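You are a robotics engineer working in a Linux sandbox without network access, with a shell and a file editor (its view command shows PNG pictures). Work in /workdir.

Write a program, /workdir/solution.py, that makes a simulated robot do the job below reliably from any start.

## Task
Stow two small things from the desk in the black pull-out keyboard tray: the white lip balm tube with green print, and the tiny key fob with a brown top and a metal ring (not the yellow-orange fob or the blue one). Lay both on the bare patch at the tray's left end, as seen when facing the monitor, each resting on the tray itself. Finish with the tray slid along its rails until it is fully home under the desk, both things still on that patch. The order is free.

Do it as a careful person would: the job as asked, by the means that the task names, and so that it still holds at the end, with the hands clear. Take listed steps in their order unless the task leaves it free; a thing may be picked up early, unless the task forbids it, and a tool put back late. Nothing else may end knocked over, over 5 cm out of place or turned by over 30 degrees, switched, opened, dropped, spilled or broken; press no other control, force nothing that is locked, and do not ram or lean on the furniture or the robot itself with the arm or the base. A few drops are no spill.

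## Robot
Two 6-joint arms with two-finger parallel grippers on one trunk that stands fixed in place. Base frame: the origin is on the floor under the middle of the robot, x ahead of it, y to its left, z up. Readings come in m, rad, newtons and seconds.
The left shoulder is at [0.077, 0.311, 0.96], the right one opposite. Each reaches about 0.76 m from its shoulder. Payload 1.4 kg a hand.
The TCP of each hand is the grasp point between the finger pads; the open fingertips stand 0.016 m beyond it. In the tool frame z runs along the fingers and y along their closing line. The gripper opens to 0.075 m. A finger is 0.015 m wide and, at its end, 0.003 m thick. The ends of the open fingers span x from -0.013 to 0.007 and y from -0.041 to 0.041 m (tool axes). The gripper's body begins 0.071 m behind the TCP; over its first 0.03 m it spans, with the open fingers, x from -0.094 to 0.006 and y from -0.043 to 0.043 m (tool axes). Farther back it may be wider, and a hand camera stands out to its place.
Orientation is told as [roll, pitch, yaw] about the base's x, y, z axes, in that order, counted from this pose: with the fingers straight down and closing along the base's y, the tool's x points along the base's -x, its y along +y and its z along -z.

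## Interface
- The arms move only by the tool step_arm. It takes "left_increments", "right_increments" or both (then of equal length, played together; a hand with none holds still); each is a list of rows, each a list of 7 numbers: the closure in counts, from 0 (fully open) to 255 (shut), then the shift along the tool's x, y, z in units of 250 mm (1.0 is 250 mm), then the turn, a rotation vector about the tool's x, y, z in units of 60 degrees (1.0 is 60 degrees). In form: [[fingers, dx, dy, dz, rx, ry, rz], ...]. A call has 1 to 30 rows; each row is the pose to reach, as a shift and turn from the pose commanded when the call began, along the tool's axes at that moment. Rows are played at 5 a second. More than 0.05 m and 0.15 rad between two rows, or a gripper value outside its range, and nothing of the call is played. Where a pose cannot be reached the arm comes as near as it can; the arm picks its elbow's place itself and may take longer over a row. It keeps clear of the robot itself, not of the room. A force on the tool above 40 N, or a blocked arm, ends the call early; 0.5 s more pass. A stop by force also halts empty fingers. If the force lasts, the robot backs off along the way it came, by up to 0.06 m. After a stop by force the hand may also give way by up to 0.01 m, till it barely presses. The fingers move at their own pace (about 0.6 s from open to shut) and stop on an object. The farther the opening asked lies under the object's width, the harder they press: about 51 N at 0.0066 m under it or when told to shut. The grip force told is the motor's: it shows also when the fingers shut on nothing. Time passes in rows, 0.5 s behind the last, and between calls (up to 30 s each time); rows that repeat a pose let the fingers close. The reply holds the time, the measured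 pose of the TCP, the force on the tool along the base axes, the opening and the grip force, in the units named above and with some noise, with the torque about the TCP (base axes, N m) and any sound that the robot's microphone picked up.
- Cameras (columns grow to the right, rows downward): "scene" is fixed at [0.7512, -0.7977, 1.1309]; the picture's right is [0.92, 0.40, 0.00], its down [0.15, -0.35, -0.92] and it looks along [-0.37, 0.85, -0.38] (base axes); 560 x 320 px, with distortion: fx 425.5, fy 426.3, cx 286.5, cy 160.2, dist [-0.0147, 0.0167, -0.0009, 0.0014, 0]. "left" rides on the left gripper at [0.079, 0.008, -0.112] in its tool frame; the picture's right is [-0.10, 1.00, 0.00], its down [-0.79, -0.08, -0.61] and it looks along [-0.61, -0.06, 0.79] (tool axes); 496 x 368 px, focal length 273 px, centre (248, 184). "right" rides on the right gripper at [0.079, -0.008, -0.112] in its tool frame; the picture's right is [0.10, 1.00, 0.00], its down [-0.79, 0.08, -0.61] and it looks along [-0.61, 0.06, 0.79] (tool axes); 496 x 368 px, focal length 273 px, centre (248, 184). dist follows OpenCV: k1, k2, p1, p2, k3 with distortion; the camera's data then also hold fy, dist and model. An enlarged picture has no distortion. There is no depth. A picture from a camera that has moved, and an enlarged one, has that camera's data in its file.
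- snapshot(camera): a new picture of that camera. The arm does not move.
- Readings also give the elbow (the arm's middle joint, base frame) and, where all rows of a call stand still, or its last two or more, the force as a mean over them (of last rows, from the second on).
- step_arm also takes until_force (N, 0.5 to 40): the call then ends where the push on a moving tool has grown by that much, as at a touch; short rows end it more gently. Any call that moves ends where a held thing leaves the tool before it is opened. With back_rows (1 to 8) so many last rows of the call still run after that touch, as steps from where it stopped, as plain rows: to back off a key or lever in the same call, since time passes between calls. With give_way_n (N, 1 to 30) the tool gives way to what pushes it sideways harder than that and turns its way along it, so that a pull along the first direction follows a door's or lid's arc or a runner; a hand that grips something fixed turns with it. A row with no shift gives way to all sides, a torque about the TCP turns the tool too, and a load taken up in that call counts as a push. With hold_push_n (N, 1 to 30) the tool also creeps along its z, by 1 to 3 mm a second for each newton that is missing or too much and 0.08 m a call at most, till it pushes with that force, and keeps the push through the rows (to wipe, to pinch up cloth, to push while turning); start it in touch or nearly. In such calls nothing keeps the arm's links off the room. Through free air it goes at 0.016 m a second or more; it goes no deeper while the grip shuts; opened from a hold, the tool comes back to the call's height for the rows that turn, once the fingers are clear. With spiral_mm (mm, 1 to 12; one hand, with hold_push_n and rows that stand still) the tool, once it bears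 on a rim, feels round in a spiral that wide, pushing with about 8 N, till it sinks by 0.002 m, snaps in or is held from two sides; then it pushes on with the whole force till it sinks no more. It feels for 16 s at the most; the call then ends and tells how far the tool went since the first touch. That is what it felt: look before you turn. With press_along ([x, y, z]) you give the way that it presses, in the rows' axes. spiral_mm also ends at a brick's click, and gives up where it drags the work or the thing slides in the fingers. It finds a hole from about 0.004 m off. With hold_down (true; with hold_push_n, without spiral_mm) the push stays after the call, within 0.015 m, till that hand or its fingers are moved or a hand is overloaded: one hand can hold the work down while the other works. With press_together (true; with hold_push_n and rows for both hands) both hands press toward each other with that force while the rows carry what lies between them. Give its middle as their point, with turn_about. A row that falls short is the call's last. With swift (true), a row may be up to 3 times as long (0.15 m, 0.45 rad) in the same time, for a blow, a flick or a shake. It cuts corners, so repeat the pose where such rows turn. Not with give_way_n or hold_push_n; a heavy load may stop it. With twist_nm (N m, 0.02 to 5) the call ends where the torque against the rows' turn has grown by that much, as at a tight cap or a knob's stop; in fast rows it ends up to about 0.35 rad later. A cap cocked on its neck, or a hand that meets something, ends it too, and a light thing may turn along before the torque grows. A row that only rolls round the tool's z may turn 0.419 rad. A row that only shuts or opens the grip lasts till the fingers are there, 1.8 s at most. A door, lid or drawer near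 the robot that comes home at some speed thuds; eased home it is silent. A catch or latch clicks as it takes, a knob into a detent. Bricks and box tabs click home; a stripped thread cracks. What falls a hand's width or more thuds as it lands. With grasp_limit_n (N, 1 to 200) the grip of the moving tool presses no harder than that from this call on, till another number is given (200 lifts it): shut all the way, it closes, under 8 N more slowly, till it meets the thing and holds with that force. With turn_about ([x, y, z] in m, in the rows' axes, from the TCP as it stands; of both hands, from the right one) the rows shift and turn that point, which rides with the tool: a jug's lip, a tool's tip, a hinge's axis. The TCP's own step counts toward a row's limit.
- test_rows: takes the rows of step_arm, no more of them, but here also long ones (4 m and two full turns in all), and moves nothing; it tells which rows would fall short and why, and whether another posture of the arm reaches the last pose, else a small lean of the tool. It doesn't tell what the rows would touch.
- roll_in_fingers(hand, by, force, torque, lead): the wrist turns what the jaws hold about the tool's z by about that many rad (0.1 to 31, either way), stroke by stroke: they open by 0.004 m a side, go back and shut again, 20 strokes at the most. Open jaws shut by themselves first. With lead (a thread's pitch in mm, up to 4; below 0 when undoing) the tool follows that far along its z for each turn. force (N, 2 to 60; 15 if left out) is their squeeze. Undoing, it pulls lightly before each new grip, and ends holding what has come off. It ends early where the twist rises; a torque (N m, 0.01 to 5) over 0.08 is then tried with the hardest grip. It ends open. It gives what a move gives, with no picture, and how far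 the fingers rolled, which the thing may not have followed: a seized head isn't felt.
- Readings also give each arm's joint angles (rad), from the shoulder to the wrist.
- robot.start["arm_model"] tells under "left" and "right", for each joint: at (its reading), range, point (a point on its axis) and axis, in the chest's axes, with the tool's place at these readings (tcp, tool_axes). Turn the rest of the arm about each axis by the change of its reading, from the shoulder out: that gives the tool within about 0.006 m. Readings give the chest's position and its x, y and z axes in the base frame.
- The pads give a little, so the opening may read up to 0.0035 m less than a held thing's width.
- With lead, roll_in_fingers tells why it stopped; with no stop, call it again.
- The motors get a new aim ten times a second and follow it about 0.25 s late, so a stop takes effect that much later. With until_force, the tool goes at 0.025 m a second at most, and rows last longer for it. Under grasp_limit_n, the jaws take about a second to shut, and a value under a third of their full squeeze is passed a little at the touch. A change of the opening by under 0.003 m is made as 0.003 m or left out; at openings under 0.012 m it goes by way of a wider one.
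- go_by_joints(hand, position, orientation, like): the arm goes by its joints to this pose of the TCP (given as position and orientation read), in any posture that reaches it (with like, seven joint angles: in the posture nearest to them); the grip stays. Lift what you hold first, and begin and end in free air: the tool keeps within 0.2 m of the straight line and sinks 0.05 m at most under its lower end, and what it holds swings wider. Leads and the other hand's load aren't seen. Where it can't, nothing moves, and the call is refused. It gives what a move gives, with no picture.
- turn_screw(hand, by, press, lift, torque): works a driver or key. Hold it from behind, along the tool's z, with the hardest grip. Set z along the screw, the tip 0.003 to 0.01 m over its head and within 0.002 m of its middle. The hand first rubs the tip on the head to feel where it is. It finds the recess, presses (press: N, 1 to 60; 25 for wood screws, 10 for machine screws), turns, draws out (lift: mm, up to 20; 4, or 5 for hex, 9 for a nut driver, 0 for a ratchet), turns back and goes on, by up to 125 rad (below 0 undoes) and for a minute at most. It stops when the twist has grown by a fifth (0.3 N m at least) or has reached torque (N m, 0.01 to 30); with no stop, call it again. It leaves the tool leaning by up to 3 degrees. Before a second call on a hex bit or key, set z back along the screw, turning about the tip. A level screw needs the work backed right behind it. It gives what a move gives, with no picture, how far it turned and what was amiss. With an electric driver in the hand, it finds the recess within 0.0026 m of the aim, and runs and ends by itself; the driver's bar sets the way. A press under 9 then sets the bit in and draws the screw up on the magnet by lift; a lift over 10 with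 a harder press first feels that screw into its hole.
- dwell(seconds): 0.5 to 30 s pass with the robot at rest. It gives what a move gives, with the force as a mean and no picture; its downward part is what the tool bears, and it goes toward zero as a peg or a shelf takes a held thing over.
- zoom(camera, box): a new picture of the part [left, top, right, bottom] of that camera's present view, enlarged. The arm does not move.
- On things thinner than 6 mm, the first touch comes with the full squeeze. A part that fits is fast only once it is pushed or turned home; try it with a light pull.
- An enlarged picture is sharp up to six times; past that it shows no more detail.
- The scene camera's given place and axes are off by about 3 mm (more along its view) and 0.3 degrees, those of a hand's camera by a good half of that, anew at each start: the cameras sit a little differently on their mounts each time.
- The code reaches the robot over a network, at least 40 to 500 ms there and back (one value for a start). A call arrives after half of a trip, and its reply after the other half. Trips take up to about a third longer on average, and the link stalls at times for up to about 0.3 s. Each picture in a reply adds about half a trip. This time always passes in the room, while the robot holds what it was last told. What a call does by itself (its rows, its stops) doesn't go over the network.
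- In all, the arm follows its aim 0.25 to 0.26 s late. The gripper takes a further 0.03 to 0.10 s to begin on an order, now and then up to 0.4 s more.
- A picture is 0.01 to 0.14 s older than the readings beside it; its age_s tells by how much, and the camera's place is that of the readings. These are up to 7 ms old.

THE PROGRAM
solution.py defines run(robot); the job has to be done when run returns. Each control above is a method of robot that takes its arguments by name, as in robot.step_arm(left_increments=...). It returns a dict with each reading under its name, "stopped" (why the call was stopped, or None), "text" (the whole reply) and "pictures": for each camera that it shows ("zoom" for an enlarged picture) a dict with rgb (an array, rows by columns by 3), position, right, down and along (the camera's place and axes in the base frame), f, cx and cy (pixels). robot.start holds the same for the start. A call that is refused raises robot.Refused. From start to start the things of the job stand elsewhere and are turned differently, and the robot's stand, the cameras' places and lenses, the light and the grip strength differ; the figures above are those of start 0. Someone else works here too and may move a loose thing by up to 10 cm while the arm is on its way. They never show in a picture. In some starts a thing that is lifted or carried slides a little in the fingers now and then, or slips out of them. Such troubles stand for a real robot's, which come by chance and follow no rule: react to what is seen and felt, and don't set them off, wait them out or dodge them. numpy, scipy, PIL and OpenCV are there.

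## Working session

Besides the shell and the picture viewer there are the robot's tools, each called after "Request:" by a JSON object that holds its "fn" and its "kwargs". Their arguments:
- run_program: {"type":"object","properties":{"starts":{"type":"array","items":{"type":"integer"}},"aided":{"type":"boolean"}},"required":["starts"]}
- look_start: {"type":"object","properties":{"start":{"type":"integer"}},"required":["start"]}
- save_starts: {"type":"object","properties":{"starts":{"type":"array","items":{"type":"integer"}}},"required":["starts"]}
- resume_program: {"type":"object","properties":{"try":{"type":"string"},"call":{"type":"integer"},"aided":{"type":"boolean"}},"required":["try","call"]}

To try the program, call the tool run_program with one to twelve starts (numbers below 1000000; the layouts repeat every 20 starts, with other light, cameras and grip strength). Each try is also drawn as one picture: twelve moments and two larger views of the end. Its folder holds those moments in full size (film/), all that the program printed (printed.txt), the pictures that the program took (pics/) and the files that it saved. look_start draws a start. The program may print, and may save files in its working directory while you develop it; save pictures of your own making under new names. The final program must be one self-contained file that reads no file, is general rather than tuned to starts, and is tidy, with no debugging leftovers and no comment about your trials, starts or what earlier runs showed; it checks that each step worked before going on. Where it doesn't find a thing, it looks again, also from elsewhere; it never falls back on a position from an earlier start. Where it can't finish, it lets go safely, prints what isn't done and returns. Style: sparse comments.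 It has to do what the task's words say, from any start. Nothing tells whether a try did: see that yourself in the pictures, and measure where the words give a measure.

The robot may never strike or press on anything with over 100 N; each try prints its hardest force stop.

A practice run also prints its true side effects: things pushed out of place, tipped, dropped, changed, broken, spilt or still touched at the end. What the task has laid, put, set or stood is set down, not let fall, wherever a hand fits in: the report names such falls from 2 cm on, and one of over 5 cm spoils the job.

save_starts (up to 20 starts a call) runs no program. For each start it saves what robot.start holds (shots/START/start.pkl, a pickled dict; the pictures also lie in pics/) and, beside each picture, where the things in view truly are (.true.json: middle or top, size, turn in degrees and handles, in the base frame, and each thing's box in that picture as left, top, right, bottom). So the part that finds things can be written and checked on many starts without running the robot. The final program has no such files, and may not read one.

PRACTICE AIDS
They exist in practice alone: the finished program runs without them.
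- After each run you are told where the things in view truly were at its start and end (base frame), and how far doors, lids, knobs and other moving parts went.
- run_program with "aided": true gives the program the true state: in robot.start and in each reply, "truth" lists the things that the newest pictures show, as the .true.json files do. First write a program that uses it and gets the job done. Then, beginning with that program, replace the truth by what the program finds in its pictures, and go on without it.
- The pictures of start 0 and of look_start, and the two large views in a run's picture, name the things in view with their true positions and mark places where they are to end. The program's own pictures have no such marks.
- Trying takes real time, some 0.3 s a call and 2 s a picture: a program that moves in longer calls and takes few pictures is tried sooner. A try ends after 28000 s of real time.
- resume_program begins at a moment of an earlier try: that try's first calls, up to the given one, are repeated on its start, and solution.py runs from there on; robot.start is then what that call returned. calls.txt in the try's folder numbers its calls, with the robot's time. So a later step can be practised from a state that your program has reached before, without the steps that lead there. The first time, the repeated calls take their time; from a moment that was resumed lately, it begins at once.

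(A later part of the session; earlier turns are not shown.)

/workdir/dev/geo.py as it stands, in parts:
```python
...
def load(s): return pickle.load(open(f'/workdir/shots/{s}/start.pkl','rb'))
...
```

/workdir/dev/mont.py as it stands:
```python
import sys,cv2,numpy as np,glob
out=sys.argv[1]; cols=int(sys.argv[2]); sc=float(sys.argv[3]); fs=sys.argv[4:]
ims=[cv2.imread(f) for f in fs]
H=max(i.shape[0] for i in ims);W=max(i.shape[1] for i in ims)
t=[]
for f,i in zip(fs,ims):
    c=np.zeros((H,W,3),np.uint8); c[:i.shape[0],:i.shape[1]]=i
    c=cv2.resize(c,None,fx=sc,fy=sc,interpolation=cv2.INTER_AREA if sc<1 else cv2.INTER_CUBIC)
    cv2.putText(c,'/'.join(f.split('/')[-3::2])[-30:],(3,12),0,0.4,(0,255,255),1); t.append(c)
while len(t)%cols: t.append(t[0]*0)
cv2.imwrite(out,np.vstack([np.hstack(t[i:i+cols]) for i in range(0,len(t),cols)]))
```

Request:
{"fn": "run_program", "kwargs": {"starts": [31,36,6,7,8,9,10,13], "aided": true}}

```text
start 31: the program ran to its end; ended at 358 s after 244 calls; force stops 1, the hardest at 40 N; side effects: none; picture: runs/011_start31/film.png
truly, at the start (base frame, m): lip balm middle [0.432, 0.205, 0.715], turned -45.0 degrees; keyboard tray top [0.451, -0.013, 0.568], turned -45.0 degrees; brown key fob middle [0.414, 0.402, 0.712], turned -111.0 degrees; keyboard tray middle [0.678, -0.178, 0.558], slid to 0.24 (shut 0.0, open 0.24); lip balm cap middle [0.413, 0.186, 0.715], turned -45.0 degrees; brown key fob's button middle [0.419, 0.387, 0.72], slid to -0.0 (shut 0.0, open 0.004); microphone boom swivel middle [0.479, 0.547, 0.977], turned to -0.0 degrees (shut 0.0, open 60.0); microphone boom wing knob middle [0.459, 0.568, 0.979], turned to 0.0 degrees (shut 0.0, open 90.0); microphone boom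 middle [0.506, 0.563, 1.003], turned to -0.0 degrees (shut 0.0, open 35.0); left clamp knob middle [0.477, 0.127, 0.637], turned to 0.0 degrees (shut 0.0, open 90.0); white remote control middle [0.624, 0.267, 0.715], turned 72.0 degrees; microphone stand middle [0.501, 0.562, 0.834], turned -45.0 degrees; left speaker grille middle [0.697, 0.429, 0.849], turned -44.0 degrees; left ctrl key middle [0.461, -0.111, 0.593], slid to -0.0 (shut 0.0, open 0.004)
truly, at the end (base frame, m): lip balm middle [0.58, 0.157, 0.576], turned -49.0 degrees; brown key fob middle [0.612, 0.126, 0.573], turned -148.0 degrees; keyboard tray middle [0.848, -0.008, 0.558], slid to -0.0 (shut 0.0, open 0.24); left clamp knob middle [0.477, 0.127, 0.637], turned to 0.0 degrees (shut 0.0, open 90.0); left ctrl key middle [0.631, 0.058, 0.593], slid to -0.0 (shut 0.0, open 0.004); system key middle [0.648, 0.041, 0.593], slid to -0.0 (shut 0.0, open 0.004); left Alt key middle [0.664, 0.025, 0.593], slid to -0.0 (shut 0.0, open 0.004); left shift key middle [0.651, 0.065, 0.594], slid to -0.0 (shut 0.0, open 0.004); Z key middle [0.673, 0.043, 0.594], slid to -0.0 (shut 0.0, open 0.004); brown key fob's button middle [0.607, 0.111, 0.581], slid to -0.0 (shut 0.0, open 0.004); lip balm cap middle [0.56, 0.139, 0.576], turned -49.0 degrees; X key middle [0.686, 0.029, 0.594], slid to -0.0 (shut 0.0, open 0.004); space key middle [0.714, -0.026, 0.593], slid to -0.0 (shut 0.0, open 0.004); C key middle [0.699, 0.016, 0.594], slid to -0.0 (shut 0.0, open 0.004); V key middle [0.713, 0.002, 0.594], slid to -0.0 (shut 0.0, open 0.004); caps lock key middle [0.661, 0.082, 0.595], slid to -0.0 (shut 0.0, open 0.004)
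truly, parts that move: keyboard tray slides from 0 (shut) to 240 (open) mm: 240 at the start, -0 to 240 on the way, -0 at the end; brown key fob's button slides from 0 (shut) to 4 (open) mm: -0 at the start, -0 to -0 on the way, -0 at the end; microphone boom swivel turns from 0 (shut) to 60 (open) degrees: -0 at the start, -0 to -0 on the way, -0 at the end; microphone boom wing knob turns from 0 (shut) to 90 (open) degrees: 0 at the start, 0 to 0 on the way, 0 at the end; microphone boom turns from 0 (shut) to 35 (open) degrees: -0 at the start, -0 to -0 on the way, -0 at the end; left clamp knob turns from 0 (shut) to 90 (open) degrees: 0 at the start, 0 to 0 on the way, 0 at the end; left ctrl key slides from 0 (shut) to 4 (open) mm: -0 at the start, -0 to -0 on the way, -0 at the end; left shift key slides from 0 (shut) to 4 (open) mm: -0 at the start, -0 to -0 on the way, -0 at the end
[1 t4.7] withdraw_right() -> None
[114 t162.5] undisturbed() -> False |fob [ 0.028 -0.069  0.581] yaw 150 tilt 3 |balm [-0.0323 -0.0255  0.576 ] yaw 87 tilt 90
[117 t173.3] withdraw_right() -> None cpu1.2
[221 t313.9] push(<function Job.plan_push.<locals>.<lambda> at 0x7f84e1e83ce0>, 0.569019512351731) -> False
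   !! 242 ['stopped in row 5 (right hand): the force on the tool passed its limit at 40 N (the readings are from after the stop); the commanded pose is now the measured one']
Done: the key fob and the lip balm lie on the patch, and the tray is home.
true origin in final frame [-0.0035  0.0096  0.568 ]

start 36: the program ran to its end; ended at 479 s after 323 calls; force stops 0; side effects: none; picture: runs/011_start36/film.png
truly, at the start (base frame, m): lip balm middle [0.467, 0.17, 0.715], turned -45.0 degrees; keyboard tray top [0.487, -0.048, 0.568], turned -45.0 degrees; brown key fob middle [0.411, 0.405, 0.712], turned -153.0 degrees; keyboard tray middle [0.714, -0.213, 0.558], slid to 0.24 (shut 0.0, open 0.24); lip balm cap middle [0.448, 0.15, 0.715], turned -45.0 degrees; brown key fob's button middle [0.405, 0.391, 0.72], slid to -0.0 (shut 0.0, open 0.004); microphone boom swivel middle [0.514, 0.512, 0.977], turned to -0.0 degrees (shut 0.0, open 60.0); microphone boom middle [0.541, 0.528, 1.003], turned to -0.0 degrees (shut 0.0, open 35.0); left clamp knob middle [0.513, 0.091, 0.637], turned to 0.0 degrees (shut 0.0, open 90.0); white remote control middle [0.659, 0.232, 0.715], turned 72.0 degrees; microphone stand middle [0.536, 0.527, 0.834], turned -45.0 degrees; left ctrl key middle [0.497, -0.146, 0.593], slid to -0.0 (shut 0.0, open 0.004); left shift key middle [0.517, -0.14, 0.594], slid to -0.0 (shut 0.0, open 0.004); caps lock key middle [0.527, -0.123, 0.595], slid to -0.0 (shut 0.0, open 0.004); system key middle [0.514, -0.163, 0.593], slid to -0.0 (shut 0.0, open 0.004); Tab key middle [0.539, -0.108, 0.597], slid to -0.0 (shut 0.0, open 0.004)
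truly, at the end (base frame, m): lip balm middle [0.611, 0.104, 0.576], turned -51.0 degrees; keyboard tray top [0.648, 0.114, 0.568], turned -45.0 degrees; brown key fob middle [0.617, 0.059, 0.573], turned -1.0 degrees; keyboard tray middle [0.875, -0.051, 0.558], slid to 0.0114 (shut 0.0, open 0.24); left clamp knob middle [0.513, 0.091, 0.637], turned to 0.0 degrees (shut 0.0, open 90.0); lip balm cap middle [0.59, 0.087, 0.576], turned -51.0 degrees; left ctrl key middle [0.658, 0.015, 0.593], slid to -0.0 (shut 0.0, open 0.004); brown key fob's button middle [0.629, 0.069, 0.581], slid to -0.0 (shut 0.0, open 0.004); system key middle [0.675, -0.002, 0.593], slid to -0.0 (shut 0.0, open 0.004); left Alt key middle [0.692, -0.019, 0.593], slid to -0.0 (shut 0.0, open 0.004); left shift key middle [0.678, 0.022, 0.594], slid to -0.0 (shut 0.0, open 0.004); Z key middle [0.7, 0.0, 0.594], slid to -0.0 (shut 0.0, open 0.004); X key middle [0.713, -0.014, 0.594], slid to -0.0 (shut 0.0, open 0.004); caps lock key middle [0.688, 0.038, 0.595], slid to -0.0 (shut 0.0, open 0.004); white remote control middle [0.659, 0.232, 0.715], turned 72.0 degrees; C key middle [0.727, -0.027, 0.594], slid to -0.0 (shut 0.0, open 0.004)
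truly, parts that move: keyboard tray slides from 0 (shut) to 240 (open) mm: 240 at the start, 11.4 to 240 on the way, 11.4 at the end; brown key fob's button slides from 0 (shut) to 4 (open) mm: -0 at the start, -0 to -0 on the way, -0 at the end; microphone boom swivel turns from 0 (shut) to 60 (open) degrees: -0 at the start, -0 to -0 on the way, -0 at the end; microphone boom turns from 0 (shut) to 35 (open) degrees: -0 at the start, -0 to -0 on the way, -0 at the end; left clamp knob turns from 0 (shut) to 90 (open) degrees: 0 at the start, 0 to 0 on the way, 0 at the end; left ctrl key slides from 0 (shut) to 4 (open) mm: -0 at the start, -0 to -0 on the way, -0 at the end; left shift key slides from 0 (shut) to 4 (open) mm: -0 at the start, -0 to -0 on the way, -0 at the end; caps lock key slides from 0 (shut) to 4 (open) mm: -0 at the start, -0 to -0 on the way, -0 at the end
nd out of reach, approached as far as the arm can: row 4 (row 4: the arm would meet the other arm; short by 0.004 m and 0.0 rad)']
   !! 304 ['right hand out of reach, approached as far as the arm can: row 5 (row 5: the arm would meet the other arm; short by 0.003 m and 0.0 rad)']
   !! 310 ['right hand out of reach, approached as far as the arm can: row 5 (row 5: the arm would meet the other arm; short by 0.003 m and 0.0 rad)']
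   !! 311 ['right hand out of reach, approached as far as the arm can: row 6 (row 6: the arm would meet the other arm; short by 0.004 m and 0.0 rad)']
   !! 312 ['right hand out of reach, approached as far as the arm can: row 6 (row 6: the arm would meet the other arm; short by 0.003 m and 0.0 rad)']
   !! 315 ['right hand out of reach, approached as far as the arm can: row 6 (row 6: the arm would meet the other arm; short by 0.003 m and 0.0 rad)']
   !! 318 ['right hand out of reach, approached as far as the arm can: row 5 (row 5: the arm would meet the other arm; short by 0.003 m and 0.0 rad)']
   !! 319 ['right hand out of reach, approached as far as the arm can: row 5 (row 5: the arm would meet the other arm; short by 0.003 m and 0.0 rad)']
[320 t471.3] push(<function Job.plan_push.<locals>.<lambda> at 0x7fe45dbfdbc0>, 0.5647050721816596) -> False
[322 t477.1] settle([0.02   0.0517 0.5647](90,74,0)) -> False @[ 0.0225 -0.0508  0.5684](89,68,-1) d[ -3. 103.  -4.] F[-1. -0.  1.] w0.0
Not done (the tray didn't slide all the way): the tray isn't home.
true origin in final frame [-0.0209  0.0282  0.568 ]

start 6: the program ran to its end; ended at 217 s after 148 calls; force stops 0; side effects: none; picture: runs/011_start6/film.png
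truly, at the start (base frame, m): lip balm middle [0.432, 0.134, 0.715], turned -45.0 degrees; keyboard tray top [0.451, -0.083, 0.568], turned -45.0 degrees; brown key fob middle [0.392, 0.162, 0.712], turned 147.0 degrees; keyboard tray middle [0.678, -0.249, 0.558], slid to 0.24 (shut 0.0, open 0.24); brown key fob's button middle [0.376, 0.16, 0.72], slid to -0.0 (shut 0.0, open 0.004); lip balm cap middle [0.413, 0.115, 0.715], turned -45.0 degrees; left clamp knob middle [0.477, 0.056, 0.637], turned to 0.0 degrees (shut 0.0, open 90.0); white remote control middle [0.624, 0.197, 0.715], turned 72.0 degrees; microphone boom middle [0.506, 0.492, 1.003], turned to -0.0 degrees (shut 0.0, open 35.0); left ctrl key middle [0.462, -0.182, 0.593], slid to -0.0 (shut 0.0, open 0.004)
truly, at the end (base frame, m): lip balm middle [0.578, 0.096, 0.576], turned -43.0 degrees; keyboard tray top [0.621, 0.087, 0.568], turned -45.0 degrees; brown key fob middle [0.594, 0.04, 0.573], turned 44.0 degrees; keyboard tray middle [0.848, -0.079, 0.558], slid to -0.0 (shut 0.0, open 0.24); left clamp knob middle [0.477, 0.056, 0.637], turned to 0.0 degrees (shut 0.0, open 90.0); left ctrl key middle [0.631, -0.012, 0.593], slid to -0.0 (shut 0.0, open 0.004); system key middle [0.648, -0.029, 0.593], slid to -0.0 (shut 0.0, open 0.004); left Alt key middle [0.665, -0.046, 0.593], slid to -0.0 (shut 0.0, open 0.004); left shift key middle [0.651, -0.005, 0.594], slid to -0.0 (shut 0.0, open 0.004); Z key middle [0.673, -0.027, 0.594], slid to -0.0 (shut 0.0, open 0.004); X key middle [0.686, -0.041, 0.594], slid to -0.0 (shut 0.0, open 0.004); space key middle [0.715, -0.096, 0.593], slid to -0.0 (shut 0.0, open 0.004); brown key fob's button middle [0.595, 0.055, 0.581], slid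 to -0.0 (shut 0.0, open 0.004); C key middle [0.7, -0.054, 0.594], slid to -0.0 (shut 0.0, open 0.004); lip balm cap middle [0.56, 0.077, 0.576], turned -43.0 degrees; V key middle [0.713, -0.068, 0.594], slid to -0.0 (shut 0.0, open 0.004)
truly, parts that move: keyboard tray slides from 0 (shut) to 240 (open) mm: 240 at the start, -0 to 240 on the way, -0 at the end; brown key fob's button slides from 0 (shut) to 4 (open) mm: -0 at the start, -0 to -0 on the way, -0 at the end; left clamp knob turns from 0 (shut) to 90 (open) degrees: 0 at the start, 0 to 0 on the way, 0 at the end; microphone boom turns from 0 (shut) to 35 (open) degrees: -0 at the start, -0 to -0 on the way, -0 at the end; left ctrl key slides from 0 (shut) to 4 (open) mm: -0 at the start, -0 to -0 on the way, -0 at the end; left shift key slides from 0 (shut) to 4 (open) mm: -0 at the start, -0 to -0 on the way, -0 at the end; caps lock key slides from 0 (shut) to 4 (open) mm: -0 at the start, -0 to -0 on the way, -0 at the end; system key slides from 0 (shut) to 4 (open) mm: -0 at the start, -0 to -0 on the way, -0 at the end
[1 t4.0] withdraw_right() -> None
Done: the key fob and the lip balm lie on the patch, and the tray is home.
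true origin in final frame [0.0091 0.0025 0.568 ]

start 7: the program ran to its end; ended at 218 s after 156 calls; force stops 0; side effects: none; picture: runs/011_start7/film.png
truly, at the start (base frame, m): lip balm middle [0.467, 0.17, 0.715], turned -45.0 degrees; keyboard tray top [0.487, -0.048, 0.568], turned -45.0 degrees; brown key fob middle [0.499, 0.315, 0.712], turned -57.0 degrees; keyboard tray middle [0.714, -0.213, 0.558], slid to 0.24 (shut 0.0, open 0.24); lip balm cap middle [0.448, 0.15, 0.715], turned -45.0 degrees; brown key fob's button middle [0.515, 0.311, 0.72], slid to -0.0 (shut 0.0, open 0.004); microphone boom swivel middle [0.514, 0.512, 0.977], turned to -0.0 degrees (shut 0.0, open 60.0); microphone boom wing knob middle [0.494, 0.532, 0.979], turned to 0.0 degrees (shut 0.0, open 90.0); microphone boom middle [0.541, 0.528, 1.003], turned to -0.0 degrees (shut 0.0, open 35.0); left clamp knob middle [0.513, 0.091, 0.637], turned to 0.0 degrees (shut 0.0, open 90.0); left ctrl key middle [0.497, -0.146, 0.593], slid to -0.0 (shut 0.0, open 0.004); white remote control middle [0.659, 0.232, 0.715], turned 72.0 degrees; left shift key middle [0.517, -0.14, 0.594], slid to -0.0 (shut 0.0, open 0.004); system key middle [0.514, -0.163, 0.593], slid to -0.0 (shut 0.0, open 0.004); caps lock key middle [0.527, -0.123, 0.595], slid to -0.0 (shut 0.0, open 0.004); microphone stand middle [0.536, 0.527, 0.834], turned -45.0 degrees
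truly, at the end (base frame, m): lip balm middle [0.616, 0.121, 0.576], turned 135.0 degrees; brown key fob middle [0.642, 0.105, 0.573], turned -155.0 degrees; keyboard tray middle [0.883, -0.043, 0.558], slid to 0.0 (shut 0.0, open 0.24); left clamp knob middle [0.513, 0.091, 0.637], turned to 0.0 degrees (shut 0.0, open 90.0); lip balm cap middle [0.596, 0.102, 0.576], turned 135.0 degrees; left ctrl key middle [0.666, 0.023, 0.593], slid to -0.0 (shut 0.0, open 0.004); system key middle [0.683, 0.007, 0.593], slid to -0.0 (shut 0.0, open 0.004); left Alt key middle [0.7, -0.01, 0.593], slid to -0.0 (shut 0.0, open 0.004); brown key fob's button middle [0.636, 0.09, 0.581], slid to -0.0 (shut 0.0, open 0.004); left shift key middle [0.687, 0.03, 0.594], slid to -0.0 (shut 0.0, open 0.004); Z key middle [0.708, 0.008, 0.594], slid to -0.0 (shut 0.0, open 0.004); X key middle [0.722, -0.005, 0.594], slid to -0.0 (shut 0.0, open 0.004); caps lock key middle [0.697, 0.047, 0.595], slid to -0.0 (shut 0.0, open 0.004); A key middle [0.715, 0.028, 0.595], slid to -0.0 (shut 0.0, open 0.004); C key middle [0.735, -0.019, 0.594], slid to -0.0 (shut 0.0, open 0.004); space key middle [0.75, -0.061, 0.593], slid to -0.0 (shut 0.0, open 0.004)
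truly, parts that move: keyboard tray slides from 0 (shut) to 240 (open) mm: 240 at the start, -0 to 240 on the way, 0 at the end; brown key fob's button slides from 0 (shut) to 4 (open) mm: -0 at the start, -0 to -0 on the way, -0 at the end; microphone boom swivel turns from 0 (shut) to 60 (open) degrees: -0 at the start, -0 to -0 on the way, -0 at the end; microphone boom wing knob turns from 0 (shut) to 90 (open) degrees: 0 at the start, 0 to 0 on the way, 0 at the end; microphone boom turns from 0 (shut) to 35 (open) degrees: -0 at the start, -0 to -0 on the way, -0 at the end; left clamp knob turns from 0 (shut) to 90 (open) degrees: 0 at the start, 0 to 0 on the way, 0 at the end; left ctrl key slides from 0 (shut) to 4 (open) mm: -0 at the start, -0 to -0 on the way, -0 at the end; left shift key slides from 0 (shut) to 4 (open) mm: -0 at the start, -0 to -0 on the way, -0 at the end
[1 t4.2] withdraw_right() -> None
[6 t14.7] spot(key fob, view) -> None |fob [-0.2248  0.2704  0.72  ] yaw -102 tilt 3 |balm [-0.1594  0.1293  0.715 ] yaw 91 tilt 90
Done: the key fob and the lip balm lie on the patch, and the tray is home.
true origin in final frame [ 0.0081 -0.0043  0.568 ]

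start 8: the program ran to its end; ended at 392 s after 292 calls; force stops 0; side effects: none; picture: runs/011_start8/film.png
truly, at the start (base frame, m): lip balm middle [0.396, 0.099, 0.715], turned -45.0 degrees; keyboard tray top [0.416, -0.119, 0.568], turned -45.0 degrees; brown key fob middle [0.331, 0.13, 0.712], turned 155.0 degrees; keyboard tray middle [0.643, -0.284, 0.558], slid to 0.24 (shut 0.0, open 0.24); brown key fob's button middle [0.316, 0.126, 0.72], slid to -0.0 (shut 0.0, open 0.004); lip balm cap middle [0.378, 0.079, 0.715], turned -45.0 degrees; left ctrl key middle [0.426, -0.217, 0.593], slid to -0.0 (shut 0.0, open 0.004); caps lock key middle [0.456, -0.194, 0.595], slid to -0.0 (shut 0.0, open 0.004); left shift key middle [0.446, -0.211, 0.594], slid to -0.0 (shut 0.0, open 0.004); Tab key middle [0.468, -0.179, 0.597], slid to -0.0 (shut 0.0, open 0.004); tick key middle [0.478, -0.162, 0.598], slid to -0.0 (shut 0.0, open 0.004); left clamp knob middle [0.442, 0.021, 0.637], turned to 0.0 degrees (shut 0.0, open 90.0); system key middle [0.443, -0.234, 0.593], slid to -0.0 (shut 0.0, open 0.004); 1 key middle [0.492, -0.176, 0.598], slid to -0.0 (shut 0.0, open 0.004); escape key middle [0.496, -0.145, 0.6], slid to -0.0 (shut 0.0, open 0.004); A key middle [0.475, -0.212, 0.595], slid to -0.0 (shut 0.0, open 0.004)
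truly, at the end (base frame, m): lip balm middle [0.378, -0.123, 0.576], turned -50.0 degrees; keyboard tray top [0.416, -0.119, 0.568], turned -45.0 degrees; brown key fob middle [0.414, -0.186, 0.573], turned 34.0 degrees; keyboard tray middle [0.643, -0.284, 0.558], slid to 0.24 (shut 0.0, open 0.24); lip balm cap middle [0.358, -0.141, 0.576], turned -50.0 degrees; brown key fob's button middle [0.418, -0.171, 0.581], slid to -0.0 (shut 0.0, open 0.004); left ctrl key middle [0.426, -0.217, 0.593], slid to -0.0 (shut 0.0, open 0.004); left shift key middle [0.446, -0.211, 0.594], slid to -0.0 (shut 0.0, open 0.004); system key middle [0.443, -0.234, 0.593], slid to -0.0 (shut 0.0, open 0.004); caps lock key middle [0.456, -0.194, 0.595], slid to -0.0 (shut 0.0, open 0.004); Tab key middle [0.468, -0.179, 0.597], slid to -0.0 (shut 0.0, open 0.004); tick key middle [0.478, -0.162, 0.598], slid to -0.0 (shut 0.0, open 0.004); Z key middle [0.468, -0.233, 0.594], slid to -0.0 (shut 0.0, open 0.004); A key middle [0.475, -0.212, 0.595], slid to -0.0 (shut 0.0, open 0.004); left Alt key middle [0.46, -0.251, 0.593], slid to -0.0 (shut 0.0, open 0.004); Q key middle [0.485, -0.196, 0.597], slid to -0.0 (shut 0.0, open 0.004)
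truly, parts that move: keyboard tray slides from 0 (shut) to 240 (open) mm: 240 at the start, 240 to 240 on the way, 240 at the end; brown key fob's button slides from 0 (shut) to 4 (open) mm: -0 at the start, -0 to -0 on the way, -0 at the end; left ctrl key slides from 0 (shut) to 4 (open) mm: -0 at the start, -0 to -0 on the way, -0 at the end; caps lock key slides from 0 (shut) to 4 (open) mm: -0 at the start, -0 to -0 on the way, -0 at the end; left shift key slides from 0 (shut) to 4 (open) mm: -0 at the start, -0 to -0 on the way, -0 at the end; Tab key slides from 0 (shut) to 4 (open) mm: -0 at the start, -0 to -0 on the way, -0 at the end; tick key slides from 0 (shut) to 4 (open) mm: -0 at the start, -0 to -0 on the way, -0 at the end; left clamp knob turns from 0 (shut) to 90 (open) degrees: 0 at the start, 0 to 0 on the way, 0 at the end
[183 t238.9] pick(key fob) -> None
[186 t247.7] spot(key fob, view) -> None |fob [ 0.0268 -0.023   0.581 ] yaw -10 tilt 3 |balm [-0.0294 -0.025   0.576 ] yaw 87 tilt 90
[219 t283.4] straddle(key fob, S(0.0478 -0.0437 -7 lv0.5777 sc0.96 su0.09)) -> None |fob [ 0.029  -0.0237  0.581 ] yaw -9 tilt 3 |balm [-0.0294 -0.025   0.576 ] yaw 87 tilt 90
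[219 t283.4] pick(key fob) -> None
[222 t292.2] spot(key fob, view) -> None |fob [ 0.029  -0.0237  0.581 ] yaw -9 tilt 3 |balm [-0.0294 -0.025   0.576 ] yaw 87 tilt 90
[241 t315.8] straddle(key fob, S(0.0489 -0.0442 -3 lv0.5777 sc0.93 su0.11)) -> None |fob [ 0.0332 -0.0237  0.581 ] yaw -11 tilt 3 |balm [-0.0294 -0.025   0.576 ] yaw 87 tilt 90
[241 t315.8] pick(key fob) -> None
[266 t349.9] straddle(key fob, S(0.0537 -0.0455 -7 lv0.5777 sc0.93 su0.19)) -> None |fob [ 0.0332 -0.0237  0.581 ] yaw -11 tilt 3 |balm [-0.0294 -0.025   0.576 ] yaw 87 tilt 90
[266 t349.9] pick(key fob) -> None
[289 t382.4] straddle(key fob, S(0.0533 -0.0462 -9 lv0.5777 sc0.91 su0.23)) -> None |fob [ 0.0332 -0.0237  0.581 ] yaw -11 tilt 3 |balm [-0.0294 -0.025   0.576 ] yaw 87 tilt 90
[289 t382.4] pick(key fob) -> None
Not done (too many tries at the key fob): the key fob isn't stowed, the tray isn't home.
true origin in final frame [-0.005   0.0117  0.568 ]

start 9: the program ran to its end; ended at 261 s after 175 calls; force stops 0; side effects: none; picture: runs/011_start9/film.png
truly, at the start (base frame, m): lip balm middle [0.432, 0.205, 0.715], turned -45.0 degrees; keyboard tray top [0.451, -0.012, 0.568], turned -45.0 degrees; brown key fob middle [0.391, 0.272, 0.712], turned -61.0 degrees; keyboard tray middle [0.678, -0.178, 0.558], slid to 0.24 (shut 0.0, open 0.24); brown key fob's button middle [0.406, 0.267, 0.72], slid to -0.0 (shut 0.0, open 0.004); lip balm cap middle [0.413, 0.186, 0.715], turned -45.0 degrees; microphone boom swivel middle [0.479, 0.548, 0.977], turned to -0.0 degrees (shut 0.0, open 60.0); microphone boom wing knob middle [0.458, 0.568, 0.979], turned to 0.0 degrees (shut 0.0, open 90.0); microphone boom middle [0.506, 0.563, 1.003], turned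 to -0.0 degrees (shut 0.0, open 35.0); left clamp knob middle [0.477, 0.127, 0.637], turned to 0.0 degrees (shut 0.0, open 90.0); left ctrl key middle [0.462, -0.111, 0.593], slid to -0.0 (shut 0.0, open 0.004); left shift key middle [0.482, -0.104, 0.594], slid to -0.0 (shut 0.0, open 0.004); caps lock key middle [0.492, -0.088, 0.595], slid to -0.0 (shut 0.0, open 0.004); white remote control middle [0.624, 0.267, 0.715], turned 72.0 degrees; system key middle [0.478, -0.128, 0.593], slid to -0.0 (shut 0.0, open 0.004); Tab key middle [0.504, -0.072, 0.597], slid to -0.0 (shut 0.0, open 0.004)
truly, at the end (base frame, m): lip balm middle [0.573, 0.159, 0.576], turned -45.0 degrees; keyboard tray top [0.621, 0.157, 0.568], turned -45.0 degrees; brown key fob middle [0.606, 0.137, 0.573], turned -157.0 degrees; keyboard tray middle [0.848, -0.008, 0.558], slid to 0.0 (shut 0.0, open 0.24); left clamp knob middle [0.477, 0.127, 0.637], turned to 0.0 degrees (shut 0.0, open 90.0); left ctrl key middle [0.631, 0.059, 0.593], slid to -0.0 (shut 0.0, open 0.004); system key middle [0.648, 0.042, 0.593], slid to -0.0 (shut 0.0, open 0.004); left Alt key middle [0.664, 0.025, 0.593], slid to -0.0 (shut 0.0, open 0.004); lip balm cap middle [0.554, 0.139, 0.576], turned -45.0 degrees; left shift key middle [0.651, 0.065, 0.594], slid to -0.0 (shut 0.0, open 0.004); brown key fob's button middle [0.6, 0.123, 0.581], slid to -0.0 (shut 0.0, open 0.004); Z key middle [0.673, 0.043, 0.594], slid to -0.0 (shut 0.0, open 0.004); X key middle [0.686, 0.03, 0.594], slid to -0.0 (shut 0.0, open 0.004); caps lock key middle [0.661, 0.082, 0.595], slid to -0.0 (shut 0.0, open 0.004); C key middle [0.699, 0.016, 0.594], slid to -0.0 (shut 0.0, open 0.004); space key middle [0.714, -0.026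, 0.593], slid to -0.0 (shut 0.0, open 0.004)
truly, parts that move: keyboard tray slides from 0 (shut) to 240 (open) mm: 240 at the start, -0 to 240 on the way, 0 at the end; brown key fob's button slides from 0 (shut) to 4 (open) mm: -0 at the start, -0 to -0 on the way, -0 at the end; microphone boom swivel turns from 0 (shut) to 60 (open) degrees: -0 at the start, -0 to -0 on the way, -0 at the end; microphone boom wing knob turns from 0 (shut) to 90 (open) degrees: 0 at the start, 0 to 0 on the way, 0 at the end; microphone boom turns from 0 (shut) to 35 (open) degrees: -0 at the start, -0 to -0 on the way, -0 at the end; left clamp knob turns from 0 (shut) to 90 (open) degrees: 0 at the start, 0 to 0 on the way, 0 at the end; left ctrl key slides from 0 (shut) to 4 (open) mm: -0 at the start, -0 to -0 on the way, -0 at the end; left shift key slides from 0 (shut) to 4 (open) mm: -0 at the start, -0 to -0 on the way, -0 at the end
[1 t5.1] withdraw_right() -> None
[145 t202.6] push(<function Job.plan_push.<locals>.<lambda> at 0x7f3a2243fb00>, 0.5446558835583923) -> False
   !! 170 ['heard: thud']
Done: the key fob and the lip balm lie on the patch, and the tray is home.
true origin in final frame [ 0.0106 -0.0023  0.568 ]

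start 10: the program ran to its end; ended at 251 s after 176 calls; force stops 1, the hardest at 40 N; side effects: none; picture: runs/011_start10/film.png
truly, at the start (base frame, m): lip balm middle [0.396, 0.169, 0.715], turned -45.0 degrees; keyboard tray top [0.416, -0.048, 0.568], turned -45.0 degrees; brown key fob middle [0.436, 0.284, 0.712], turned 82.0 degrees; keyboard tray middle [0.643, -0.213, 0.558], slid to 0.24 (shut 0.0, open 0.24); lip balm cap middle [0.378, 0.15, 0.715], turned -45.0 degrees; brown key fob's button middle [0.428, 0.297, 0.72], slid to -0.0 (shut 0.0, open 0.004); white remote's on button middle [0.538, 0.248, 0.723], slid to -0.0 (shut 0.0, open 0.001); white remote's cooler button middle [0.552, 0.234, 0.723], slid to -0.0 (shut 0.0, open 0.001); white remote's warmer button middle [0.558, 0.251, 0.723], slid to -0.0 (shut 0.0, open 0.001); white remote's mode button middle [0.572, 0.237, 0.723], slid to -0.0 (shut 0.0, open 0.001); left clamp knob middle [0.442, 0.091, 0.637], turned to 0.0 degrees (shut 0.0, open 90.0); white remote control middle [0.588, 0.232, 0.715], turned 72.0 degrees; left ctrl key middle [0.426, -0.146, 0.593], slid to -0.0 (shut 0.0, open 0.004); left shift key middle [0.446, -0.14, 0.594], slid to -0.0 (shut 0.0, open 0.004); caps lock key middle [0.456, -0.123, 0.595], slid to -0.0 (shut 0.0, open 0.004); system key middle [0.443, -0.163, 0.593], slid to -0.0 (shut 0.0, open 0.004)
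truly, at the end (base frame, m): lip balm middle [0.542, 0.132, 0.576], turned -45.0 degrees; brown key fob middle [0.559, 0.079, 0.573], turned 45.0 degrees; keyboard tray middle [0.813, -0.044, 0.558], slid to 0.0 (shut 0.0, open 0.24); left clamp knob middle [0.442, 0.091, 0.637], turned to 0.0 degrees (shut 0.0, open 90.0); left Alt key middle [0.629, -0.011, 0.593], slid to -0.0 (shut 0.0, open 0.004); system key middle [0.612, 0.006, 0.593], slid to -0.0 (shut 0.0, open 0.004); space key middle [0.679, -0.061, 0.593], slid to -0.0 (shut 0.0, open 0.004); left ctrl key middle [0.596, 0.023, 0.593], slid to -0.0 (shut 0.0, open 0.004); X key middle [0.651, -0.006, 0.594], slid to -0.0 (shut 0.0, open 0.004); C key middle [0.664, -0.019, 0.594], slid to -0.0 (shut 0.0, open 0.004); Z key middle [0.637, 0.008, 0.594], slid to -0.0 (shut 0.0, open 0.004); V key middle [0.678, -0.033, 0.594], slid to -0.0 (shut 0.0, open 0.004); B key middle [0.691, -0.046, 0.594], slid to -0.0 (shut 0.0, open 0.004); left shift key middle [0.616, 0.03, 0.594], slid to -0.0 (shut 0.0, open 0.004); N key middle [0.704, -0.06, 0.594], slid to -0.0 (shut 0.0, open 0.004); right Alt key middle [0.729, -0.112, 0.593], slid to -0.0 (shut 0.0, open 0.004)
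truly, parts that move: keyboard tray slides from 0 (shut) to 240 (open) mm: 240 at the start, -0 to 240 on the way, 0 at the end; brown key fob's button slides from 0 (shut) to 4 (open) mm: -0 at the start, -0 to -0 on the way, -0 at the end; white remote's on button slides from 0 (shut) to 1 (open) mm: -0 at the start, -0 to -0 on the way, -0 at the end; white remote's cooler button slides from 0 (shut) to 1 (open) mm: -0 at the start, -0 to -0 on the way, -0 at the end; white remote's warmer button slides from 0 (shut) to 1 (open) mm: -0 at the start, -0 to -0 on the way, -0 at the end; white remote's mode button slides from 0 (shut) to 1 (open) mm: -0 at the start, -0 to -0 on the way, -0 at the end; left clamp knob turns from 0 (shut) to 90 (open) degrees: 0 at the start, 0 to 0 on the way, 0 at the end; left ctrl key slides from 0 (shut) to 4 (open) mm: -0 at the start, -0 to -0 on the way, -0 at the end
[1 t4.4] withdraw_right() -> None
[156 t213.5] push(<function Job.plan_push.<locals>.<lambda> at 0x7f4439ff3ba0>, 0.5696705402008908) -> False
   !! 173 ['heard: thud']
   !! 174 ['stopped in row 6 (right hand): the force on the tool passed its limit at 40 N (the readings are from after the stop); the commanded pose is now the measured one']
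Done: the key fob and the lip balm lie on the patch, and the tray is home.
true origin in final frame [ 0.0135 -0.0076  0.568 ]

start 13: the program ran to its end; ended at 19 s after 13 calls; force stops 0; side effects: none; picture: runs/011_start13/film.png
truly, at the start (base frame, m): lip balm middle [0.432, 0.134, 0.715], turned -45.0 degrees; keyboard tray top [0.451, -0.083, 0.568], turned -45.0 degrees; brown key fob middle [0.513, 0.259, 0.712], turned -134.0 degrees; keyboard tray middle [0.678, -0.249, 0.558], slid to 0.24 (shut 0.0, open 0.24); microphone boom swivel middle [0.479, 0.477, 0.977], turned to -0.0 degrees (shut 0.0, open 60.0); microphone boom middle [0.506, 0.492, 1.003], turned to -0.0 degrees (shut 0.0, open 35.0); microphone stand middle [0.501, 0.492, 0.834], turned -45.0 degrees; lip balm cap middle [0.413, 0.115, 0.715], turned -45.0 degrees; left clamp knob middle [0.477, 0.056, 0.637], turned to 0.0 degrees (shut 0.0, open 90.0); left ctrl key middle [0.462, -0.182, 0.593], slid to -0.0 (shut 0.0, open 0.004); left shift key middle [0.482, -0.175, 0.594], slid to -0.0 (shut 0.0, open 0.004); caps lock key middle [0.492, -0.158, 0.595], slid to -0.0 (shut 0.0, open 0.004); Tab key middle [0.504, -0.143, 0.597], slid to -0.0 (shut 0.0, open 0.004); system key middle [0.478, -0.199, 0.593], slid to -0.0 (shut 0.0, open 0.004); tick key middle [0.514, -0.126, 0.598], slid to -0.0 (shut 0.0, open 0.004); A key middle [0.51, -0.177, 0.595], slid to -0.0 (shut 0.0, open 0.004)
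truly, at the end (base frame, m): lip balm middle [0.432, 0.134, 0.715], turned -45.0 degrees; keyboard tray top [0.451, -0.083, 0.568], turned -45.0 degrees; brown key fob middle [0.513, 0.259, 0.712], turned -134.0 degrees; keyboard tray middle [0.678, -0.249, 0.558], slid to 0.24 (shut 0.0, open 0.24); microphone boom wing knob middle [0.458, 0.497, 0.979], turned to 0.0 degrees (shut 0.0, open 90.0); microphone boom swivel middle [0.479, 0.477, 0.977], turned to -0.0 degrees (shut 0.0, open 60.0); microphone stand middle [0.501, 0.492, 0.834], turned -45.0 degrees; microphone boom middle [0.506, 0.492, 1.003], turned to -0.0 degrees (shut 0.0, open 35.0); brown key fob's button middle [0.512, 0.243, 0.72], slid to -0.0 (shut 0.0, open 0.004); lip balm cap middle [0.413, 0.115, 0.715], turned -45.0 degrees
truly, parts that move: keyboard tray slides from 0 (shut) to 240 (open) mm: 240 at the start, 240 to 240 on the way, 240 at the end; microphone boom swivel turns from 0 (shut) to 60 (open) degrees: -0 at the start, -0 to -0 on the way, -0 at the end; microphone boom turns from 0 (shut) to 35 (open) degrees: -0 at the start, -0 to -0 on the way, -0 at the end; left clamp knob turns from 0 (shut) to 90 (open) degrees: 0 at the start, 0 to 0 on the way, 0 at the end; left ctrl key slides from 0 (shut) to 4 (open) mm: -0 at the start, -0 to -0 on the way, -0 at the end; left shift key slides from 0 (shut) to 4 (open) mm: -0 at the start, -0 to -0 on the way, -0 at the end; caps lock key slides from 0 (shut) to 4 (open) mm: -0 at the start, -0 to -0 on the way, -0 at the end; Tab key slides from 0 (shut) to 4 (open) mm: -0 at the start, -0 to -0 on the way, -0 at the end
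[1 t4.5] withdraw_right() -> None
   !! 3 ["left hand out of reach, approached as far as the arm can: row 7 (row 7: the arm would meet the robot's body; short by 0.009 m and 0.0 rad)"]
   !! 4 ["left hand out of reach, approached as far as the arm can: row 1 (row 1: the arm would meet the robot's body; short by 0.005 m and 0.0 rad)"]
   !! 8 ["left hand out of reach, approached as far as the arm can: row 1 (row 1: the arm would meet the robot's body; short by 0.012 m and 0.0 rad)"]
Not done (the tray wasn't found): the key fob isn't stowed, the lip balm isn't stowed, the tray isn't home.
true origin in final frame [ 0.0064 -0.0009  0.568 ]
```

```bash
cd /workdir; cut -c1-200 runs/011_start13/trace.txt; python dev/mont.py v/a.png 3 0.7 runs/011_start13/pics/*_left.png runs/011_start13/pics/000_scene.png
```

```text
[1 t4.5] travel([ 0.0876 -0.3669  0.97  ](45,-0,-0)) -> True @[ 0.0858 -0.368   0.9689](45,-0,0) d[2. 1. 1.] F[-4. -1. -4.] w0.0751
[1 t4.5] withdraw_right() -> None
   !! 3 ["left hand out of reach, approached as far as the arm can: row 7 (row 7: the arm would meet the robot's body; short by 0.009 m and 0.0 rad)"]
   !! 4 ["left hand out of reach, approached as far as the arm can: row 1 (row 1: the arm would meet the robot's body; short by 0.005 m and 0.0 rad)"]
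[4 t11.7] travel([-0.03  -0.11   0.635](90,5,4)) -> True @[-0.4489  0.1759  0.8775](68,19,19) d[ 419. -286. -242.] F[-1.  4.  1.] w0.0751 cpu1.3
find_tray None (0.022583037614822388, np.float64(-0.005759391505829534), np.float64(-0.05113507029721183), np.float64(0.12217304763960307))
[6 t13.1] travel([-0.03  -0.11   0.635](90,5,4)) -> True @[-0.4489  0.1759  0.8774](68,19,19) d[ 419. -286. -242.] F[-2.  3.  0.] w0.0751
find_tray None (0.022786475718021393, np.float64(-0.005759391505829534), np.float64(-0.05113507029721183), np.float64(0.12217304763960307))
   !! 8 ["left hand out of reach, approached as far as the arm can: row 1 (row 1: the arm would meet the robot's body; short by 0.012 m and 0.0 rad)"]
[8 t14.5] travel([-0.04 -0.13  0.68](90,5,4)) -> True @[-0.4489  0.1758  0.8774](68,19,19) d[ 409. -306. -197.] F[-1.  3.  1.] w0.0751
find_tray None (0.02313641458749771, np.float64(-0.005759391505829534), np.float64(-0.05113507029721183), np.float64(0.12217304763960307))
[10 t16.4] travel([-0.03  -0.11   0.635](90,5,4)) -> True @[-0.4184  0.194   0.8456](68,19,19) d[ 388. -304. -211.] F[-2. -3.  2.] w0.0751
find_tray None (9.685754776000977e-08, np.float64(-0.024002752594378833), np.float64(-0.15527180125565415), np.float64(0.05235987755982989))
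[12 t18.2] travel([-0.04 -0.13  0.68](90,5,4)) -> True @[-0.4494  0.1729  0.8731](68,18,18) d[ 409. -303. -193.] F[ 2.  0. -2.] w0.0751
find_tray None (0.025773122906684875, np.float64(-0.011885642276817564), np.float64(-0.05092939532270219), np.float64(0.13962634015954636))
Not done (the tray wasn't found): the key fob isn't stowed, the lip balm isn't stowed, the tray isn't home.
```

View /workdir/v/a.png

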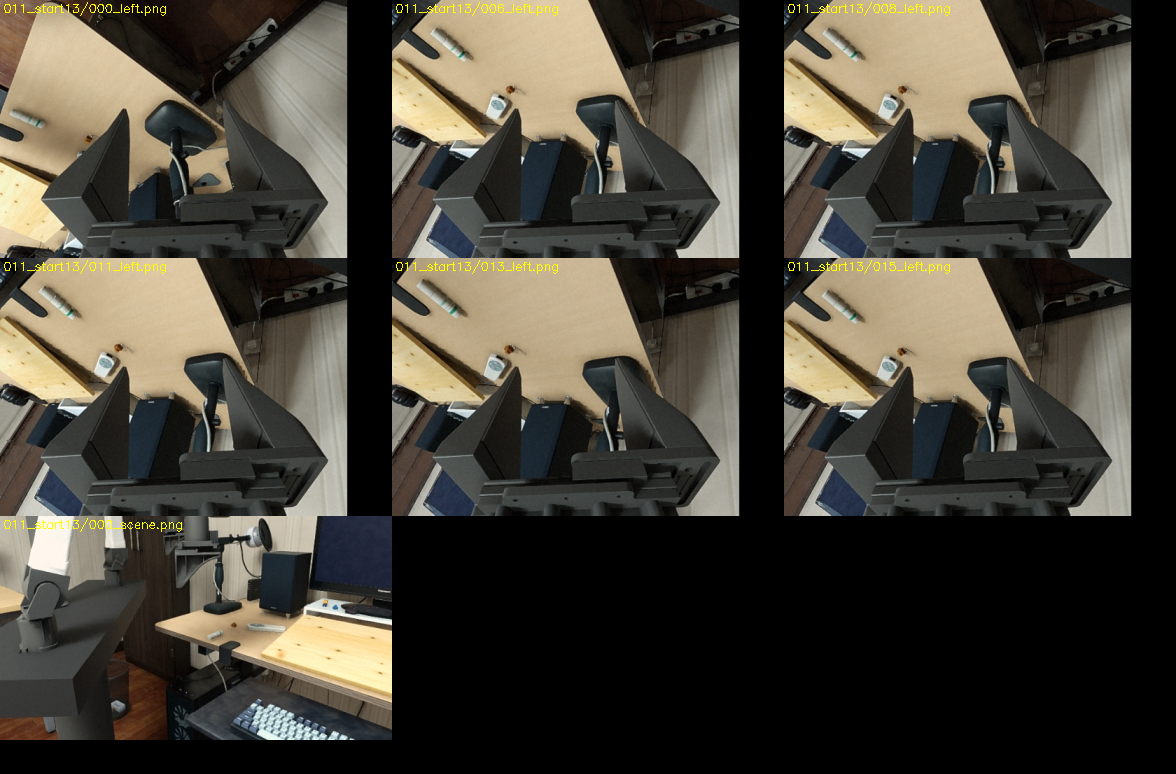

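```bash
cd /workdir; python - <<'E'
import pickle,numpy as np
np.set_printoptions(precision=3,suppress=True,linewidth=200)
L=pickle.load(open('runs/011_start13/log.pkl','rb'))
print(L[0][2]['left_position'],L[0][2]['left_orientation'])
for i in (2,3,4,8):
    n,kw,r,f=L[i]
    print(i,n,len(kw.get('left_increments',[])),r['stopped'],[k for k in r if k not in('truth','pictures','text')] if i==3 else '')
    print(r['text'][:700] if i in(3,) else (r['left_position'],r['left_orientation']))
print(L[0][2]['arm_model']['left']['point'])
E
python - <<'E'
import pickle
for n in range(20):
    s=pickle.load(open(f'/workdir/shots/{n}/start.pkl','rb')); print(n,s['left_position'],s['right_position'])
E
```

```text
[0.2568, 0.4679, 0.9717] [0.007, -0.021, 0.002]
2 step_arm 10 None 
([0.2348, 0.4258, 0.9138], [-0.339, -0.356, 0.351])
3 step_arm 30 None ['stopped', 'clock', 'left_position', 'left_orientation', 'left_force', 'left_moment', 'left_gripper_width', 'left_finger_force', 'left_joint angles', 'left_elbow', 'left hand out of reach, approached as far as the arm can', 'right_position', 'right_orientation', 'right_force', 'right_moment', 'right_gripper_width', 'right_finger_force', 'right_joint angles', 'right_elbow', "left joints allow a turn about the tool's z of", 'chest position', 'chest axes']
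clock: 10.8
left_position: [0.2472, 0.3645, 0.8861]
left_orientation: [-0.325, -0.33, 0.4]
left_force: [2.0, 5.3, 1.4]
left_moment: [-0.02, -0.03, -0.07]
left_gripper_width: 0.0751
left_finger_force: 0.0
left_joint angles: [-0.607, -0.316, 0.0, 2.492, 0.71, 1.185, -0.213]
left_elbow: [0.009, 0.2639, 1.2111]
left hand out of reach, approached as far as the arm can: row 7 (row 7: the arm would meet the robot's body; short by 0.009 m and 0.0 rad)
right_position: [0.2483, -0.3996, 0.9791]
right_orientation: [-0.005, 0.0, 0.0]
right_force: [-2.1, 1.1, -1.1]
right_moment: [-0.06, 0.01, -0.01]
right_gripper_width: 0.0751
right_finger_force: 0.1
right_joint angles: [-0.401, -0.075, 0.0, 1.902, 1.312
4 step_arm 2 None 
([0.2472, 0.3645, 0.8861], [-0.325, -0.33, 0.4])
8 step_arm 3 None 
([0.2471, 0.3644, 0.886], [-0.325, -0.33, 0.4])
[[0.06, 0.3, -0.0409], [0.0764, 0.3115, 0.0], [0.0764, 0.3115, 0.0], [0.0902, 0.3211, 0.2635], [0.2965, 0.4658, 0.2528], [0.3301, 0.4893, 0.1797], [0.2985, 0.4669, 0.1436]]
0 [0.2628, 0.4538, 0.9649] [0.366, -0.1482, 0.911]
1 [0.357, 0.1666, 0.9552] [0.3239, -0.0778, 0.9447]
2 [0.295, 0.1577, 1.0081] [0.3074, -0.1284, 0.9929]
3 [0.2398, 0.4872, 0.9834] [0.3209, -0.0932, 0.9427]
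4 [0.3192, 0.0982, 0.9373] [0.3575, -0.1654, 0.9522]
5 [0.384, 0.1003, 0.8868] [0.3667, -0.1415, 0.9293]
6 [0.3152, 0.1121, 0.98] [0.2984, -0.1456, 1.006]
7 [0.3273, 0.2225, 0.9605] [0.314, -0.1091, 0.9538]
8 [0.265, 0.0638, 0.9662] [0.3608, -0.159, 0.948]
9 [0.3079, 0.245, 0.9805] [0.268, -0.0435, 0.9307]
10 [0.3455, 0.1908, 0.9109] [0.319, -0.102, 0.9248]
11 [0.3182, 0.2364, 0.9218] [0.2694, -0.0478, 0.9841]
12 [0.2956, 0.157, 1.0126] [0.313, -0.1172, 0.9606]
13 [0.2568, 0.4679, 0.9717] [0.3152, -0.1072, 0.9497]
14 [0.3622, 0.1591, 0.9446] [0.3612, -0.1582, 0.9166]
15 [0.3371, 0.2074, 0.9367] [0.3739, -0.1243, 0.9156]
16 [0.334, 0.2148, 0.9941] [0.3233, -0.0779, 0.9313]
17 [0.3303, 0.5175, 0.9536] [0.371, -0.1332, 0.9229]
18 [0.3708, 0.1372, 0.9333] [0.3566, -0.171, 0.9163]
19 [0.266, 0.4532, 1.0144] [0.3027, -0.1408, 1.0131]
```

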